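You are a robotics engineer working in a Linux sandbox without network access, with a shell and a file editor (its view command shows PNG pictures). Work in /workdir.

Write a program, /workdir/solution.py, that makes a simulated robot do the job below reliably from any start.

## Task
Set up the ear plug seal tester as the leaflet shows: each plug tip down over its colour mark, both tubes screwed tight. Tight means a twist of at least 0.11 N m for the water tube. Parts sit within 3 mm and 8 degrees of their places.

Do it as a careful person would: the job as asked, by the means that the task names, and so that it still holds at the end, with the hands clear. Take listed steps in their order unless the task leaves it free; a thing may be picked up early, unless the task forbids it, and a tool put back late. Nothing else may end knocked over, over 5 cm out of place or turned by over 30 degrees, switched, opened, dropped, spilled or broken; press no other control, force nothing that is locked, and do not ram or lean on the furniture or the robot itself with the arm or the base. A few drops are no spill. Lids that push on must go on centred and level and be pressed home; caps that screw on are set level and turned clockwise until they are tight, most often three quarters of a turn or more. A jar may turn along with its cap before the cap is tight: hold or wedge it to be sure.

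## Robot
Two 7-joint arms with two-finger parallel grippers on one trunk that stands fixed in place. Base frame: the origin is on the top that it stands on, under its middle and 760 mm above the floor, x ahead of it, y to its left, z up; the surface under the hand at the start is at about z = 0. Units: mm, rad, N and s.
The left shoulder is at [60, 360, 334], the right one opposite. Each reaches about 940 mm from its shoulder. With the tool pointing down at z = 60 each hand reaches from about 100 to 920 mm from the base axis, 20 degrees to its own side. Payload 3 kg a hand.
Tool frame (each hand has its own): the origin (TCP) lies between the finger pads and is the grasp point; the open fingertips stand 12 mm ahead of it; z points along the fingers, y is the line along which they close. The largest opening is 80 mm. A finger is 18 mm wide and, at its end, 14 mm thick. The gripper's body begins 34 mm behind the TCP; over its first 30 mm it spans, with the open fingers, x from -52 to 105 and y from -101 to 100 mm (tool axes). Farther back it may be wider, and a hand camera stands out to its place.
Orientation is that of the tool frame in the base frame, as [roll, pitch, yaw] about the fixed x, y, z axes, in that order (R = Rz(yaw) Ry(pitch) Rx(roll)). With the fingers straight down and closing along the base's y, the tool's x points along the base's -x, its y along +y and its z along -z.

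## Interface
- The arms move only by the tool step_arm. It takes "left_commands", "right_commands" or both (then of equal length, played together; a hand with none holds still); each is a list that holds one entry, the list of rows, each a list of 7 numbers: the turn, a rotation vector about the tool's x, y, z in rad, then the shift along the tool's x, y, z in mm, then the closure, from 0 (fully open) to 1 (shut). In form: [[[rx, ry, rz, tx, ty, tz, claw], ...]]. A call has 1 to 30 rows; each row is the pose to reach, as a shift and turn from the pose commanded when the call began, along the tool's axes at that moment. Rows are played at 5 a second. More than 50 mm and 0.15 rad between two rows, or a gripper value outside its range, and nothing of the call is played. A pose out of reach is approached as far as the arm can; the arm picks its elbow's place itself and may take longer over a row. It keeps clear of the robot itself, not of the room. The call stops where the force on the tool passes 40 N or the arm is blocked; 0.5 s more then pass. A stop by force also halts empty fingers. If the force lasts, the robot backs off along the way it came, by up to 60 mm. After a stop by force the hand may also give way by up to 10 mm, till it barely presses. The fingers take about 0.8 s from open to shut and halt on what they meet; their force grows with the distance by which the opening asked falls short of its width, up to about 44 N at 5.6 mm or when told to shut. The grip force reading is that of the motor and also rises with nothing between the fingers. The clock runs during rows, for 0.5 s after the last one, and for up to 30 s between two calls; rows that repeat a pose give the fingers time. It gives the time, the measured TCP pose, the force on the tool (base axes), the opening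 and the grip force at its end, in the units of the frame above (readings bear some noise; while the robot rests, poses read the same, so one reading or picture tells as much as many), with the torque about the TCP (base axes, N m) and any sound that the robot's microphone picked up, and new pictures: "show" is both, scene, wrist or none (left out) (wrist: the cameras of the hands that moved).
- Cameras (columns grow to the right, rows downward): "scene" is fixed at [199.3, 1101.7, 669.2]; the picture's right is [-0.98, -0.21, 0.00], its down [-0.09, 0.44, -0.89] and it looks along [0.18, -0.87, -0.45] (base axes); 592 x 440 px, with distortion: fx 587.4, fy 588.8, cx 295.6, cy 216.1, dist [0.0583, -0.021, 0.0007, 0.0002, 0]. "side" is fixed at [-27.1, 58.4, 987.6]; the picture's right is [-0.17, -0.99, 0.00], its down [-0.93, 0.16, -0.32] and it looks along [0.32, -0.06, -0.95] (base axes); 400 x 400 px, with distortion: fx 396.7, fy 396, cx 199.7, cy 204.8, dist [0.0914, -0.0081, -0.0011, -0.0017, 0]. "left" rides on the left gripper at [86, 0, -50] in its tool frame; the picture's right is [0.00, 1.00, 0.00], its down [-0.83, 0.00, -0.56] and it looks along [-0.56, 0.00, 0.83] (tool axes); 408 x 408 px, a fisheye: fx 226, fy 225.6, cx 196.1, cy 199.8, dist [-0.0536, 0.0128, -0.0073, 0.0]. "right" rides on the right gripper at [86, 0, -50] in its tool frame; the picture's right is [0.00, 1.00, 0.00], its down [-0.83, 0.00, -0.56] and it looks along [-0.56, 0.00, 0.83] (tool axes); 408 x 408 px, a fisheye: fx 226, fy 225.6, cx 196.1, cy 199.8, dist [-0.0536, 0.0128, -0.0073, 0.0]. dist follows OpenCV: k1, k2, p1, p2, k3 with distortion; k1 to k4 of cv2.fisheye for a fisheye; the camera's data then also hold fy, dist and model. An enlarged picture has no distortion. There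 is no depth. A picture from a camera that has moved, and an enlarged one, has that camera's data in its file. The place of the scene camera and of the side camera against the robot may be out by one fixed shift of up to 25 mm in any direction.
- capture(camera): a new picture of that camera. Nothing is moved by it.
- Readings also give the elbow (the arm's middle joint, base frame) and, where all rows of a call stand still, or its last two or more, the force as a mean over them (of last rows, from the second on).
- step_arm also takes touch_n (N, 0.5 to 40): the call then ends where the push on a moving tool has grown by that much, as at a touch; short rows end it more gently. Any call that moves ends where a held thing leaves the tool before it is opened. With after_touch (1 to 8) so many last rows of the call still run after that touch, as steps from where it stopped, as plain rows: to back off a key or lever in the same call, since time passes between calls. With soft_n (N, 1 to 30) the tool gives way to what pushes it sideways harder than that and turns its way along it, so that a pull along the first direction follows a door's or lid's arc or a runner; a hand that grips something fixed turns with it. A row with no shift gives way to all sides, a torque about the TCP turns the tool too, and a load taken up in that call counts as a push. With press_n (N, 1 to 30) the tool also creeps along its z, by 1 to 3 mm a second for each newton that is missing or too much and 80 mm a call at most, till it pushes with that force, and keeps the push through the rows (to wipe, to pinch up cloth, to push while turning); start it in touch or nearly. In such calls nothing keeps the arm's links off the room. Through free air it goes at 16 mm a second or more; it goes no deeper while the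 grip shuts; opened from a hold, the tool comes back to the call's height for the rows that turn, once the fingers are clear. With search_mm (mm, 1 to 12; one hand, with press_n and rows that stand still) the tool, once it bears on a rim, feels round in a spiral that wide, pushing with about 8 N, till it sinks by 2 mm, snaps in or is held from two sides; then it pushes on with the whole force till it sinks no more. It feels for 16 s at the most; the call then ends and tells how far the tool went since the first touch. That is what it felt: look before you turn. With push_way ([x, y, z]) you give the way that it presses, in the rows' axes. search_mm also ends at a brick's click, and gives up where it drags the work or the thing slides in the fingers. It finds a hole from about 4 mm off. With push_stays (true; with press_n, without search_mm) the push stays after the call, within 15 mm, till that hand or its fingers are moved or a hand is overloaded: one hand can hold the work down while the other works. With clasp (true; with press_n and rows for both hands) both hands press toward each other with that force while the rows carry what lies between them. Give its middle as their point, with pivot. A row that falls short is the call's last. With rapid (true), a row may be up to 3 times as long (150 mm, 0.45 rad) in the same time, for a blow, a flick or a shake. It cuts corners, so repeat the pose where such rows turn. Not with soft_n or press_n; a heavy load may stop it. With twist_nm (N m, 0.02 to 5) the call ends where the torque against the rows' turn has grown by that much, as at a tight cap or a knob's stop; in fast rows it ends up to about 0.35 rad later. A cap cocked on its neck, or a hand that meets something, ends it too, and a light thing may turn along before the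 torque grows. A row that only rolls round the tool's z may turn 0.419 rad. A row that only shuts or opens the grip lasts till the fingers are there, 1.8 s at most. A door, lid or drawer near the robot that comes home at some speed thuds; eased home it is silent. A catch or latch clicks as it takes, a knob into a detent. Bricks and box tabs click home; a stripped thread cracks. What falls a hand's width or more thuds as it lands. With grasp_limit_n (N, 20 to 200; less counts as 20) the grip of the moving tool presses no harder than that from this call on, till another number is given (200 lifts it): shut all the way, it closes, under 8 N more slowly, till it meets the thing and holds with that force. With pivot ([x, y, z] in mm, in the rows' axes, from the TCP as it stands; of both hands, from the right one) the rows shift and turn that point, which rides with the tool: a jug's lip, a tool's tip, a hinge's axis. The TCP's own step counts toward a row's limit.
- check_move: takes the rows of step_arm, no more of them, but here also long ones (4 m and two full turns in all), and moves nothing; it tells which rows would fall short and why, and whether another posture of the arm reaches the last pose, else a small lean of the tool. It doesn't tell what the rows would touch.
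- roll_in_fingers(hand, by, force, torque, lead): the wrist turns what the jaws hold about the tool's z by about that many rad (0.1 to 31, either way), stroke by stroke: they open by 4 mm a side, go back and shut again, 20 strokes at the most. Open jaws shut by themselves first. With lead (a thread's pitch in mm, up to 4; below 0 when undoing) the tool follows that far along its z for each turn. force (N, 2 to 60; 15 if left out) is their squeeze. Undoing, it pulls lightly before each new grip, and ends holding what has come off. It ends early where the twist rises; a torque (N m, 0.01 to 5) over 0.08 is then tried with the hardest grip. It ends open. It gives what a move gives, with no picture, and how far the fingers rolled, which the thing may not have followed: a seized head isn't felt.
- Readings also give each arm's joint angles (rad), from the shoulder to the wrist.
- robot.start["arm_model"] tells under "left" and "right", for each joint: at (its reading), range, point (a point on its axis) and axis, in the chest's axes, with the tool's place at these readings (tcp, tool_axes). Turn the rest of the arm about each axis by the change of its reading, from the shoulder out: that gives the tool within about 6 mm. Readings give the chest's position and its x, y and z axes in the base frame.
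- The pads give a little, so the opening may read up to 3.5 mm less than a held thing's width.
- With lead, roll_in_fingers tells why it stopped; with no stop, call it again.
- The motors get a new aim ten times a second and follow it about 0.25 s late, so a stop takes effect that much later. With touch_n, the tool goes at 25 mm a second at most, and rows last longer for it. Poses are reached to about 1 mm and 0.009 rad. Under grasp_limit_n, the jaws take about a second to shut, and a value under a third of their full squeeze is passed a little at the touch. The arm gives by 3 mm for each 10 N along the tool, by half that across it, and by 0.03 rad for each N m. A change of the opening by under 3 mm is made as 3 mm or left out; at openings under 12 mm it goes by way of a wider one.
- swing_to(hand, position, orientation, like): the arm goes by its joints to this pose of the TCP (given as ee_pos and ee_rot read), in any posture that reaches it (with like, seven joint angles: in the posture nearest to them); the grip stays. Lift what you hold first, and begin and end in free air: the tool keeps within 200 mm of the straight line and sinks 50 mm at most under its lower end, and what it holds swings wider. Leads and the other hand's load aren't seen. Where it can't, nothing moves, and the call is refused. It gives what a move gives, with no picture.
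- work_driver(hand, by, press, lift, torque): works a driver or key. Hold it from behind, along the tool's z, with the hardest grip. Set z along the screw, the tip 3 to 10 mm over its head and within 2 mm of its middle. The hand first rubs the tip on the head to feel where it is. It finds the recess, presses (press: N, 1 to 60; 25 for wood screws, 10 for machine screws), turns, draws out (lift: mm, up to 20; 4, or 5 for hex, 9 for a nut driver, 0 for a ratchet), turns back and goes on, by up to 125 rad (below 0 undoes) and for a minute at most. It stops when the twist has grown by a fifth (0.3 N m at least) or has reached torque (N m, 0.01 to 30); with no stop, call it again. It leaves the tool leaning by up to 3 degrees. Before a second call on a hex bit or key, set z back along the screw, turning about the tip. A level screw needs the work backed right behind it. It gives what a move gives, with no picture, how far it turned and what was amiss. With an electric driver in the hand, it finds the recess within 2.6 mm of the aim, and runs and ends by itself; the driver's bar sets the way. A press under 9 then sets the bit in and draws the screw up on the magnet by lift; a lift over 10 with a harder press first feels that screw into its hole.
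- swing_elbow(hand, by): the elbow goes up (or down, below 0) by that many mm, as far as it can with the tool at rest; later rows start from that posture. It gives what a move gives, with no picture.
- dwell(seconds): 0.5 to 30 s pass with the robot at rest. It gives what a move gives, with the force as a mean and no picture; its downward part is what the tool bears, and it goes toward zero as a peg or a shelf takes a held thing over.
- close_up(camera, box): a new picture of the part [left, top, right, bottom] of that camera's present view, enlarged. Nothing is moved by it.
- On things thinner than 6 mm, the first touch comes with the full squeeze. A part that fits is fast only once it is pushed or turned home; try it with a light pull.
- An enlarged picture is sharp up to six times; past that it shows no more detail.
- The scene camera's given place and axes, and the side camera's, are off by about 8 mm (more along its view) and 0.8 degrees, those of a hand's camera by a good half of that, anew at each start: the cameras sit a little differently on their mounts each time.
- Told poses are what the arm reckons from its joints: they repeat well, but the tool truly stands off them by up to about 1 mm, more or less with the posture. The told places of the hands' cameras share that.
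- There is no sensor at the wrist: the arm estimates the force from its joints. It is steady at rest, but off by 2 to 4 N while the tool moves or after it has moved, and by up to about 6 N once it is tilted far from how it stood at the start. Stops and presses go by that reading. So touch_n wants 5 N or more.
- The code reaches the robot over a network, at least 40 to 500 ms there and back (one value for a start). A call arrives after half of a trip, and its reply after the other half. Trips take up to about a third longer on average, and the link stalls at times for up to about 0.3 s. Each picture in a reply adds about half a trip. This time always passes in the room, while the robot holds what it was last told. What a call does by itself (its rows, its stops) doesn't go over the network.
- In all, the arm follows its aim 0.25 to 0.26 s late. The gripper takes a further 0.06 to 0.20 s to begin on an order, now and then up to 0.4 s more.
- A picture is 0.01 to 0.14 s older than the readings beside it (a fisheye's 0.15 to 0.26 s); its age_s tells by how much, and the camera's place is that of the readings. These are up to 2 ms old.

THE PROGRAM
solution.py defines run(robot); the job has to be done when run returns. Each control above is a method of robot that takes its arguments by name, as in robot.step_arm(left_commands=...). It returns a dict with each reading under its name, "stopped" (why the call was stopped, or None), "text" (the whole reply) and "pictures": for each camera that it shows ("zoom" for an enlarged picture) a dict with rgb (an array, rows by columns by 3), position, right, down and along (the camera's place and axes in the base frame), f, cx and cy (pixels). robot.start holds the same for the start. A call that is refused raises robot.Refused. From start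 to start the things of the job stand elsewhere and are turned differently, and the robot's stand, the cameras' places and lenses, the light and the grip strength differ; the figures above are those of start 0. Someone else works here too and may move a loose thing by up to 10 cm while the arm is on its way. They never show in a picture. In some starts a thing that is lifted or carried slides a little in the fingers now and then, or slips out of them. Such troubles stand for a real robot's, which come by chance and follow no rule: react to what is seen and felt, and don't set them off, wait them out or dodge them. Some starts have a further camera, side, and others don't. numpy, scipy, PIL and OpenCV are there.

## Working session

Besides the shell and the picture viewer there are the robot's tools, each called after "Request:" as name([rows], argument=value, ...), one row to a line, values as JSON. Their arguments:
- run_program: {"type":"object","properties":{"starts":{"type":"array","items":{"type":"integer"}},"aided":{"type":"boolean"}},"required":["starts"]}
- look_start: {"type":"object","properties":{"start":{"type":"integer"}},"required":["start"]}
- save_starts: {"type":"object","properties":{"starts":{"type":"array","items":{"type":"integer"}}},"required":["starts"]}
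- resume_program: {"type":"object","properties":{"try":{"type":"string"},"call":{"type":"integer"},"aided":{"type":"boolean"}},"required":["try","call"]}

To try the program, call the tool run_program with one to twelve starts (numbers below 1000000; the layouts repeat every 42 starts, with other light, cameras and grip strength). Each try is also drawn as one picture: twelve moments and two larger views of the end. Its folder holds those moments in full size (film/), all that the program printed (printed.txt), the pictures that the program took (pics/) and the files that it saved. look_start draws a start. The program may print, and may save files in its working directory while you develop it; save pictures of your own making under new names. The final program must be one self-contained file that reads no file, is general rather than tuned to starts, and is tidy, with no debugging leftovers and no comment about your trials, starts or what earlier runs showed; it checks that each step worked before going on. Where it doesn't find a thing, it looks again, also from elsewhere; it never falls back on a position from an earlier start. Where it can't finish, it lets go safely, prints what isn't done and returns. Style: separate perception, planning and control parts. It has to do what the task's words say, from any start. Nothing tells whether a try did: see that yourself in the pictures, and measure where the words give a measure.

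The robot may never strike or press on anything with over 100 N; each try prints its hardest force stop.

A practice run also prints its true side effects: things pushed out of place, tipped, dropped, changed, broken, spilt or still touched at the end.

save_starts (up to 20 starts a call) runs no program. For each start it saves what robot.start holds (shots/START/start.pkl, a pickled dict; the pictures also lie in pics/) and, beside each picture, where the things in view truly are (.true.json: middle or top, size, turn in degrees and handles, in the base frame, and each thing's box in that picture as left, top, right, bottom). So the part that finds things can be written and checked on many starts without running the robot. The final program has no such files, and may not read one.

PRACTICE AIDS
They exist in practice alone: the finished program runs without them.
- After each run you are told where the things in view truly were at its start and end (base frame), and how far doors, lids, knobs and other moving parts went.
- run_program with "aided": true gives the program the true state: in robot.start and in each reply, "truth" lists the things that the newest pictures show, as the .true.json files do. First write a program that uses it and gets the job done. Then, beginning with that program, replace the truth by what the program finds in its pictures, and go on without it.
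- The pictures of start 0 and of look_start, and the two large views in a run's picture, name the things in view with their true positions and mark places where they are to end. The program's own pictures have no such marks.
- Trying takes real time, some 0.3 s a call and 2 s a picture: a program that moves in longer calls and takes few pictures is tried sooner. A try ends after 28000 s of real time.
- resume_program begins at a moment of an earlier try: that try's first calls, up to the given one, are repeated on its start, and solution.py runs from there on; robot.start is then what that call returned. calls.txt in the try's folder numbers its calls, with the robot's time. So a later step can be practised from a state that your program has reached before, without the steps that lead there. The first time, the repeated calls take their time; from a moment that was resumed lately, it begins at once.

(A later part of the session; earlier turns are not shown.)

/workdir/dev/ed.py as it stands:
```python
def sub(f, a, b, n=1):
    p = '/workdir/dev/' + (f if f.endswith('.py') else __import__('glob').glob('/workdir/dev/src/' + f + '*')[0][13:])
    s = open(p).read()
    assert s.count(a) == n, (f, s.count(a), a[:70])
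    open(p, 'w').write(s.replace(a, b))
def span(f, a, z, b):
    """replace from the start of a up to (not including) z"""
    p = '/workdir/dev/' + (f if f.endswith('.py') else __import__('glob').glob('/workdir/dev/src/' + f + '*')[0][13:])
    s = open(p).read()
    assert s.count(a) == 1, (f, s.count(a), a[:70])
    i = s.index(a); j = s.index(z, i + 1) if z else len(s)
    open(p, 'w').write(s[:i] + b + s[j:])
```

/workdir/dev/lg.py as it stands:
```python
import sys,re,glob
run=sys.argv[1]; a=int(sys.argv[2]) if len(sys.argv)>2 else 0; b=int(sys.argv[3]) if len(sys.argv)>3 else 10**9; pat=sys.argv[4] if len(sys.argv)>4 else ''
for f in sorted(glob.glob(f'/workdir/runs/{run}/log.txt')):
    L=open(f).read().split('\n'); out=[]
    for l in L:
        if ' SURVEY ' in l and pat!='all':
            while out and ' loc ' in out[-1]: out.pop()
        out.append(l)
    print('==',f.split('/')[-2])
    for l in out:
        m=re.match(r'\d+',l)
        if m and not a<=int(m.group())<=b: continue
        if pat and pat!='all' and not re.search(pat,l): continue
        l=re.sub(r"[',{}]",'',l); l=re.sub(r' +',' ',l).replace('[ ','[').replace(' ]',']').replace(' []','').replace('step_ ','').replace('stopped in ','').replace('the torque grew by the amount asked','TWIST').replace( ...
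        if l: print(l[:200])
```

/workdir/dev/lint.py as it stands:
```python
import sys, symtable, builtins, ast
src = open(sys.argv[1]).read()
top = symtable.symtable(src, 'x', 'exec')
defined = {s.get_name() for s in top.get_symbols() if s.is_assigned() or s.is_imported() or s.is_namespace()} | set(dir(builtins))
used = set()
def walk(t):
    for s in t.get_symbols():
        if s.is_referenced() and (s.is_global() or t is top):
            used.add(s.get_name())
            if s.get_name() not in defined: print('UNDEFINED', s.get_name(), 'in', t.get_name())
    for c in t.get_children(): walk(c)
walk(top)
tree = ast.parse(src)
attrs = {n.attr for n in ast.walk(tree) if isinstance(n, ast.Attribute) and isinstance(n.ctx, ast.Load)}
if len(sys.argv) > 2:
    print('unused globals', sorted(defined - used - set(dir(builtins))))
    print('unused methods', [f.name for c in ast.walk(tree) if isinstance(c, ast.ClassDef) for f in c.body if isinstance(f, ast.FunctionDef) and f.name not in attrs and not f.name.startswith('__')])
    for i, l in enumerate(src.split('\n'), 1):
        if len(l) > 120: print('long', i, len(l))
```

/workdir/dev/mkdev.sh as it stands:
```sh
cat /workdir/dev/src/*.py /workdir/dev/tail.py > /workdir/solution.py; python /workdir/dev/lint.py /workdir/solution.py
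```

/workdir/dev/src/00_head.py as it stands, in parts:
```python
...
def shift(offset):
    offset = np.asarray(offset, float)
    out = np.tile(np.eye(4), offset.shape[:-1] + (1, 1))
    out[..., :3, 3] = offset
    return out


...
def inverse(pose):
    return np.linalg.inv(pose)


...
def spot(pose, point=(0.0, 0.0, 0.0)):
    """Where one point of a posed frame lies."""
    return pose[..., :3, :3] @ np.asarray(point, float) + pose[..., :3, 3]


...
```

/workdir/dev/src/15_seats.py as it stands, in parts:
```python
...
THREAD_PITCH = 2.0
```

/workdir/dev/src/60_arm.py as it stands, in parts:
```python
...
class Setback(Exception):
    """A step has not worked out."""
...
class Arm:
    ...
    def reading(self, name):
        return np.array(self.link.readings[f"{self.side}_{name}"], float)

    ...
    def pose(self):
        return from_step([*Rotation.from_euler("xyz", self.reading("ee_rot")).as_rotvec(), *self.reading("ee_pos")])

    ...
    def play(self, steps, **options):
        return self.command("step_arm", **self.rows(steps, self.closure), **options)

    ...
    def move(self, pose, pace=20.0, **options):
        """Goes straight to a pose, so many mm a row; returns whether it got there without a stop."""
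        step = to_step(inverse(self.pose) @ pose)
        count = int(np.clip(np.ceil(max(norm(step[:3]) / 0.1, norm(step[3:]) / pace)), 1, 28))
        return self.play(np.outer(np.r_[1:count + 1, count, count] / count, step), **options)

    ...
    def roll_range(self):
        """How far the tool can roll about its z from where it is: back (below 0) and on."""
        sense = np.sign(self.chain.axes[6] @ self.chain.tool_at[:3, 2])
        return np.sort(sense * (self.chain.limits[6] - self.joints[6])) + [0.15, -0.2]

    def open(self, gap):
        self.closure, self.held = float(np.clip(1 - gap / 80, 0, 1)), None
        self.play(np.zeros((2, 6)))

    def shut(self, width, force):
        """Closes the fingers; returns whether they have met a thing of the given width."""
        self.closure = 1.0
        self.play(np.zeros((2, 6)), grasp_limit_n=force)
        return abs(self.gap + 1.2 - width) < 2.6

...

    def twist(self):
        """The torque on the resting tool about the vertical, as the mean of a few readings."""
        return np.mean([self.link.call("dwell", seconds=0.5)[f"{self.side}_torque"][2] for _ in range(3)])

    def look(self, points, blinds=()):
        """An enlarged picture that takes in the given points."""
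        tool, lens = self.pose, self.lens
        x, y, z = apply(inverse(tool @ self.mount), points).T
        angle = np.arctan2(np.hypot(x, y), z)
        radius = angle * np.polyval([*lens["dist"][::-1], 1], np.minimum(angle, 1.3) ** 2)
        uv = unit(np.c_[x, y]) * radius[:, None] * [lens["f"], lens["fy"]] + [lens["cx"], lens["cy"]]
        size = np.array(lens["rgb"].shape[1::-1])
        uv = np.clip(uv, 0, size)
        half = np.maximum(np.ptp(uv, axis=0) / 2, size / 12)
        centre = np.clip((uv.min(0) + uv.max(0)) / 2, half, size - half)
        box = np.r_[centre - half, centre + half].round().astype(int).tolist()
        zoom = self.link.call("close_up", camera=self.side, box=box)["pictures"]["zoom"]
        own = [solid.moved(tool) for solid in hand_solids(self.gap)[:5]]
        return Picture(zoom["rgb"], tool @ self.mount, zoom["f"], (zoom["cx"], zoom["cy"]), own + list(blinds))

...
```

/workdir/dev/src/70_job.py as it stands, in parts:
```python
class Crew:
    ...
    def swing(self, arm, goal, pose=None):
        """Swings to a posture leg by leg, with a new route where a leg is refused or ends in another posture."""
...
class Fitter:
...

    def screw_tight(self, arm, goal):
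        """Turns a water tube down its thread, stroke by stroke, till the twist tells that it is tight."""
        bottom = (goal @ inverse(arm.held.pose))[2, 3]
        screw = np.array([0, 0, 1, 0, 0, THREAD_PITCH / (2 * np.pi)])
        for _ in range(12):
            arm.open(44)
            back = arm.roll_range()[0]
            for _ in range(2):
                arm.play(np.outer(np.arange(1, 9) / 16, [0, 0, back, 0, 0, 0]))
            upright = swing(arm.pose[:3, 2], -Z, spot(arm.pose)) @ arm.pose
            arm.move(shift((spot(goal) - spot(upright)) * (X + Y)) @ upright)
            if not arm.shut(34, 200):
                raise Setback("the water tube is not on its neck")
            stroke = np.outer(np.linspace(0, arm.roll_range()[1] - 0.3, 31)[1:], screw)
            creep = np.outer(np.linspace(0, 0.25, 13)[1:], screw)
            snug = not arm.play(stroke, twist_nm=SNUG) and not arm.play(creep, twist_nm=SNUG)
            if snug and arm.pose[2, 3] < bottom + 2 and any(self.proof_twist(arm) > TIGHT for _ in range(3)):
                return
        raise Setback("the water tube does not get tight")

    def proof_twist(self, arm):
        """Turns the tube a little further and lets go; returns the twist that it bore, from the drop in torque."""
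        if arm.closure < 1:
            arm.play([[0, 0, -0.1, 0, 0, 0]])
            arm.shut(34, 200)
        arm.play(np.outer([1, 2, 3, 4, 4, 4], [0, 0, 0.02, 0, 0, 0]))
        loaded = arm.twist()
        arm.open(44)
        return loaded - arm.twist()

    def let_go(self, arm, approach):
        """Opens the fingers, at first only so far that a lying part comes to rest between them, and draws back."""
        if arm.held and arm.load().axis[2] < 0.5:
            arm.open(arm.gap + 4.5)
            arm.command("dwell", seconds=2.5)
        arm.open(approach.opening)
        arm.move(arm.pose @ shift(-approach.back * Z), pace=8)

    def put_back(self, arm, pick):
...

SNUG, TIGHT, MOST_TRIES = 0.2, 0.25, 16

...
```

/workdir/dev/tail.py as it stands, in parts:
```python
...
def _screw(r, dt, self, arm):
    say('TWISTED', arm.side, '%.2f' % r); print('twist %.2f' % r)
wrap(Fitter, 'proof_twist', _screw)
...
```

```bash
cd /workdir/dev && export OMP_NUM_THREADS=1 && python - <<'E'
from ed import *
span('70', '    def screw_tight', '    def let_go', '''    def screw_tight(self, arm, goal):
        """Turns a water tube down its thread, stroke by stroke, till it bears well over the twist that is asked."""
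        bottom = (goal @ inverse(arm.held.pose))[2, 3]
        screw = np.array([0, 0, 1, 0, 0, THREAD_PITCH / (2 * np.pi)])
        for strokes in range(14):
            self.wind_back(arm, goal)
            stroke = np.outer(np.linspace(0, arm.roll_range()[1] - 0.3, 31)[1:], screw)
            creep = np.outer(np.linspace(0, 0.25, 13)[1:], screw)
            snug = not arm.play(stroke, twist_nm=SNUG) and not arm.play(creep, twist_nm=SNUG)
            if (snug or strokes > 6) and arm.pose[2, 3] < bottom + 2:
                for safety in (2.3, 2.0, 1.4, 1.4):
                    if (twist := self.proof_twist(arm)) > safety * TIGHT:
                        print(f"The water tube bears a twist of {twist:.2f} N m.")
                        return
        raise Setback("the water tube does not get tight")

    def wind_back(self, arm, goal):
        """Takes a new grip on a water tube, with the wrist turned back as far as it goes."""
        arm.open(44)
        back = arm.roll_range()[0]
        for _ in range(2):
            arm.play(np.outer(np.arange(1, 9) / 16, [0, 0, back, 0, 0, 0]))
        upright = swing(arm.pose[:3, 2], -Z, spot(arm.pose)) @ arm.pose
        arm.move(shift((spot(goal) - spot(upright)) * (X + Y)) @ upright)
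        if not arm.shut(34, 200):
            raise Setback("the water tube is not on its neck")

    def proof_twist(self, arm):
        """Turns the tube a little further and lets go; returns the twist that it bore, from the drop in torque."""
        if arm.closure < 1:
            arm.play([[0, 0, -0.11, 0, 0, 0]])
            arm.shut(34, 200)
        arm.play(np.outer([1, 2, 3, 4, 5, 5, 5], [0, 0, 0.022, 0, 0, 0]))
        loaded = arm.reading("torque")[2]
        arm.open(44)
        return loaded - arm.reading("torque")[2]

''')
sub('70', 'SNUG, TIGHT, MOST_TRIES = 0.2, 0.25, 16', 'SNUG, TIGHT, MOST_TRIES = 0.2, 0.11, 16')
span('60', '    def twist(self)', '    def look(self, points', '')
sub('tail.py', "; print('twist %.2f' % r)", "")
E
sh mkdev.sh; python lg.py '022*t133' 0 9999 'SETBACK|PLAN|SURVEY' | cut -c1-120; python -c "
import random
random.seed(5)
print([random.randrange(100,23000)*42+l for l in (0,1,4,6,9,10,12,13,15,16,17,18)])
print([random.randrange(100,23000)*42+l for l in (19,20,21,22,23,25,26,27,28,30,31,32)])
print([random.randrange(100,23000)*42+l for l in (33,34,35,38,39,41,2,3,7,14,36,37)])"
```

```text
== 022_start133
60 75 SURVEY 9/9 cpu 17
60 75 PLAN right cup final lean -0 [0. 0. 34.] open 54 cost 0.4/1.0 cpu 4
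66 101 SETBACK the cup is no longer where it was
116 160 SURVEY 9/9 cpu 17
116 160 PLAN right cup final lean -0 [0. 0. 34.] open 54 cost 0.2/0.8 cpu 1
122 178 PLAN right cup final lean -0 [0. 0. 34.] open 54 cost -1.0/-0.4 cpu 0
145 218 PLAN right cup [387.2 116.3 9.] lean 14 [0. 0. 34.] open 54 cost 0.2/3.2 cpu 2
153 234 PLAN right cup [387.2 116.3 9.] lean 14 [0. 0. 34.] open 54 cost -1.0/2.0 cpu 1
156 241 SETBACK the arm fell short
212 307 SURVEY 8/8 cpu 19
212 307 PLAN right cup final lean -0 [0. 0. 28.] open 54 cost 2.1/3.3 cpu 1
219 330 PLAN right cup final lean -0 [0. 0. 34.] open 54 cost 0.9/1.5 cpu 0
242 370 PLAN right deck final lean -0 [0. 22. 13.4] open 66 cost 1.3/2.6 cpu 2
249 386 PLAN right deck final lean -0 [0. 22. 13.4] open 66 cost 0.1/1.4 cpu 0
270 422 PLAN right canal final lean -0 [0. 0. 33.3] open 44 cost 0.2/0.7 cpu 1
276 435 PLAN right canal final lean -0 [0. 0. 33.3] open 44 cost -1.0/0.3 cpu 0
298 468 PLAN right canal final lean -0 [0. 0. 33.3] open 44 cost 0.3/1.7 cpu 1
304 480 PLAN right canal final lean -0 [0. 0. 33.3] open 44 cost -0.9/0.5 cpu 0
326 517 PLAN left yellow plug final lean -0 [0. 0. 31.5] open 24 cost 0.4/1.4 cpu 2
334 536 PLAN left yellow plug final lean -0 [0. 0. 31.5] open 24 cost -1.0/0.1 cpu 0
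356 574 PLAN left black plug final lean -0 [0. 0. 31.5] open 24 cost 0.3/1.4 cpu 4
362 590 PLAN left black plug final lean -0 [0. 0. 31.5] open 24 cost -1.0/0.1 cpu 0
384 626 PLAN left tube [312.4 -137.3 28.6] lean -75 [-4. 0. 8.] open 57 cost 0.3/11.1 cpu 3
390 641 PLAN left tube [312.4 -137.3 28.6] lean -75 [0. 0. 8.] open 57 cost -0.4/10.7 cpu 1
406 678 PLAN left tube [338.2 -163.8 9.] lean -52 [-7.5 0. 61.] open 52 cost 0.2/4.7 cpu 1
414 692 PLAN left tube [338.2 -163.8 9.] lean -52 [0. 0. 61.] open 52 cost -0.0/4.3 cpu 0
431 729 PLAN left tube final lean -0 [0. 0. 61.] open 52 cost 0.3/0.5 cpu 0
438 742 PLAN left tube final lean -0 [0. 0. 61.] open 52 cost -1.0/-0.8 cpu 0
500 878 PLAN right tube [235.9 214.4 28.6] lean -92 [-15.7 -4. 36.4] open 80 cost 2.4/16.8 cpu 9
507 902 PLAN right tube [235.9 214.4 28.6] lean -92 [-15.7 0. 36.4] open 80 cost 1.2/14.0 cpu 2
524 942 PLAN left tube [338.2 -163.8 9.] lean -44 [-7.5 0. 61.] open 52 cost 0.7/5.1 cpu 1
533 961 PLAN left tube [338.2 -163.8 9.] lean -44 [-4. 0. 61.] open 52 cost -0.0/4.2 cpu 0
550 998 PLAN left tube final lean -0 [0. 0. 61.] open 52 cost 0.2/0.3 cpu 0
557 1009 PLAN left tube final lean -0 [0. 0. 61.] open 52 cost -1.0/-0.9 cpu 0
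[861462, 355741, 497620, 954414, 901539, 733666, 44112, 645007, 346935, 897346, 75575, 220056]
[159997, 515864, 649761, 343540, 528215, 752539, 144548, 794079, 347368, 22248, 302473, 565940]
[388869, 254806, 540197, 223856, 103233, 195215, 854618, 853947, 616399, 178556, 186222, 6673]
```

```bash
cd /workdir/dev && export OMP_NUM_THREADS=1 && python lg.py '022*t133' 140 222  | cut -c1-190; sed -n 150,158p ../runs/022_start133/calls.txt | cut -c1-250
```

```text
== 022_start133
140 212 r press_n: 6 [298.1 35.1 51.6] [-2.1 -1.1 4.7] [-0.18 -0.22 0.18] 35.0 q7 1.73
144 218 tester stand [297.1 0.4 47.2] t0 r0.64 | err [3.1 0.4 0.2] t0 #81 yaw 0.2
145 218 seat cup [297.4 35. 37.9] t0 r0.62 | err [0.4 -0. -0.1] t0 #82
145 218 PLAN right cup [387.2 116.3 9.] lean 14 [0. 0. 34.] open 54 cost 0.2/3.2 cpu 2
151 230 loc cup [238.6 292. 29.] t0 r0.62 | err [0.6 0. -0.] t0 #83
153 234 loc cup [238.7 292. 29.1] t0 r0.61 | err [0.7 0. 0.1] t0 #84
153 234 PLAN right cup [387.2 116.3 9.] lean 14 [0. 0. 34.] open 54 cost -1.0/2.0 cpu 1
156 241 r touch_n: 7 [241.4 291.3 54.3] [0.1 0.2 1.6] [-0.15 -0.04 -0.07] 53.8 q7 1.35 ["right hand out of reach approached as far as the arm can: row 7 (row 7: the arm would meet the robots
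156 241 SETBACK the arm fell short
161 250 tester stand [298.1 0.8 47.1] t0 r0.64 | err [4.1 0.8 0.1] t0 #85 yaw 0.1
162 250 seat cup [298.5 35.5 38.] t0 r0.76 | err [1.5 0.5 0.] t0 #86
166 257 tester stand [297.5 0.8 47.2] t0 r0.64 | err [3.5 0.8 0.2] t0 #87 yaw 0.2
167 257 seat cup [293. -32.3 44.2] t6 r0.12 | err [-4. -67.3 6.2] t0 #88
212 307 SURVEY 8/8 cpu 19
212 307 PLAN right cup final lean -0 [0. 0. 28.] open 54 cost 2.1/3.3 cpu 1
217 325 loc cup [238.5 291.8 29.1] t0 r0.60 | err [0.5 -0.2 0.1] t0 #126
219 330 loc cup [238.4 291.9 29.3] t0 r0.54 | err [0.4 -0.1 0.3] t0 #127
219 330 PLAN right cup final lean -0 [0. 0. 34.] open 54 cost 0.9/1.5 cpu 0
150 229.7 s step_arm
151 230.0 s close_up
152 233.8 s step_arm
153 234.2 s close_up
154 236.8 s step_arm
155 238.2 s step_arm
156 240.6 s step_arm
157 243.1 s step_arm
158 244.6 s step_arm
```

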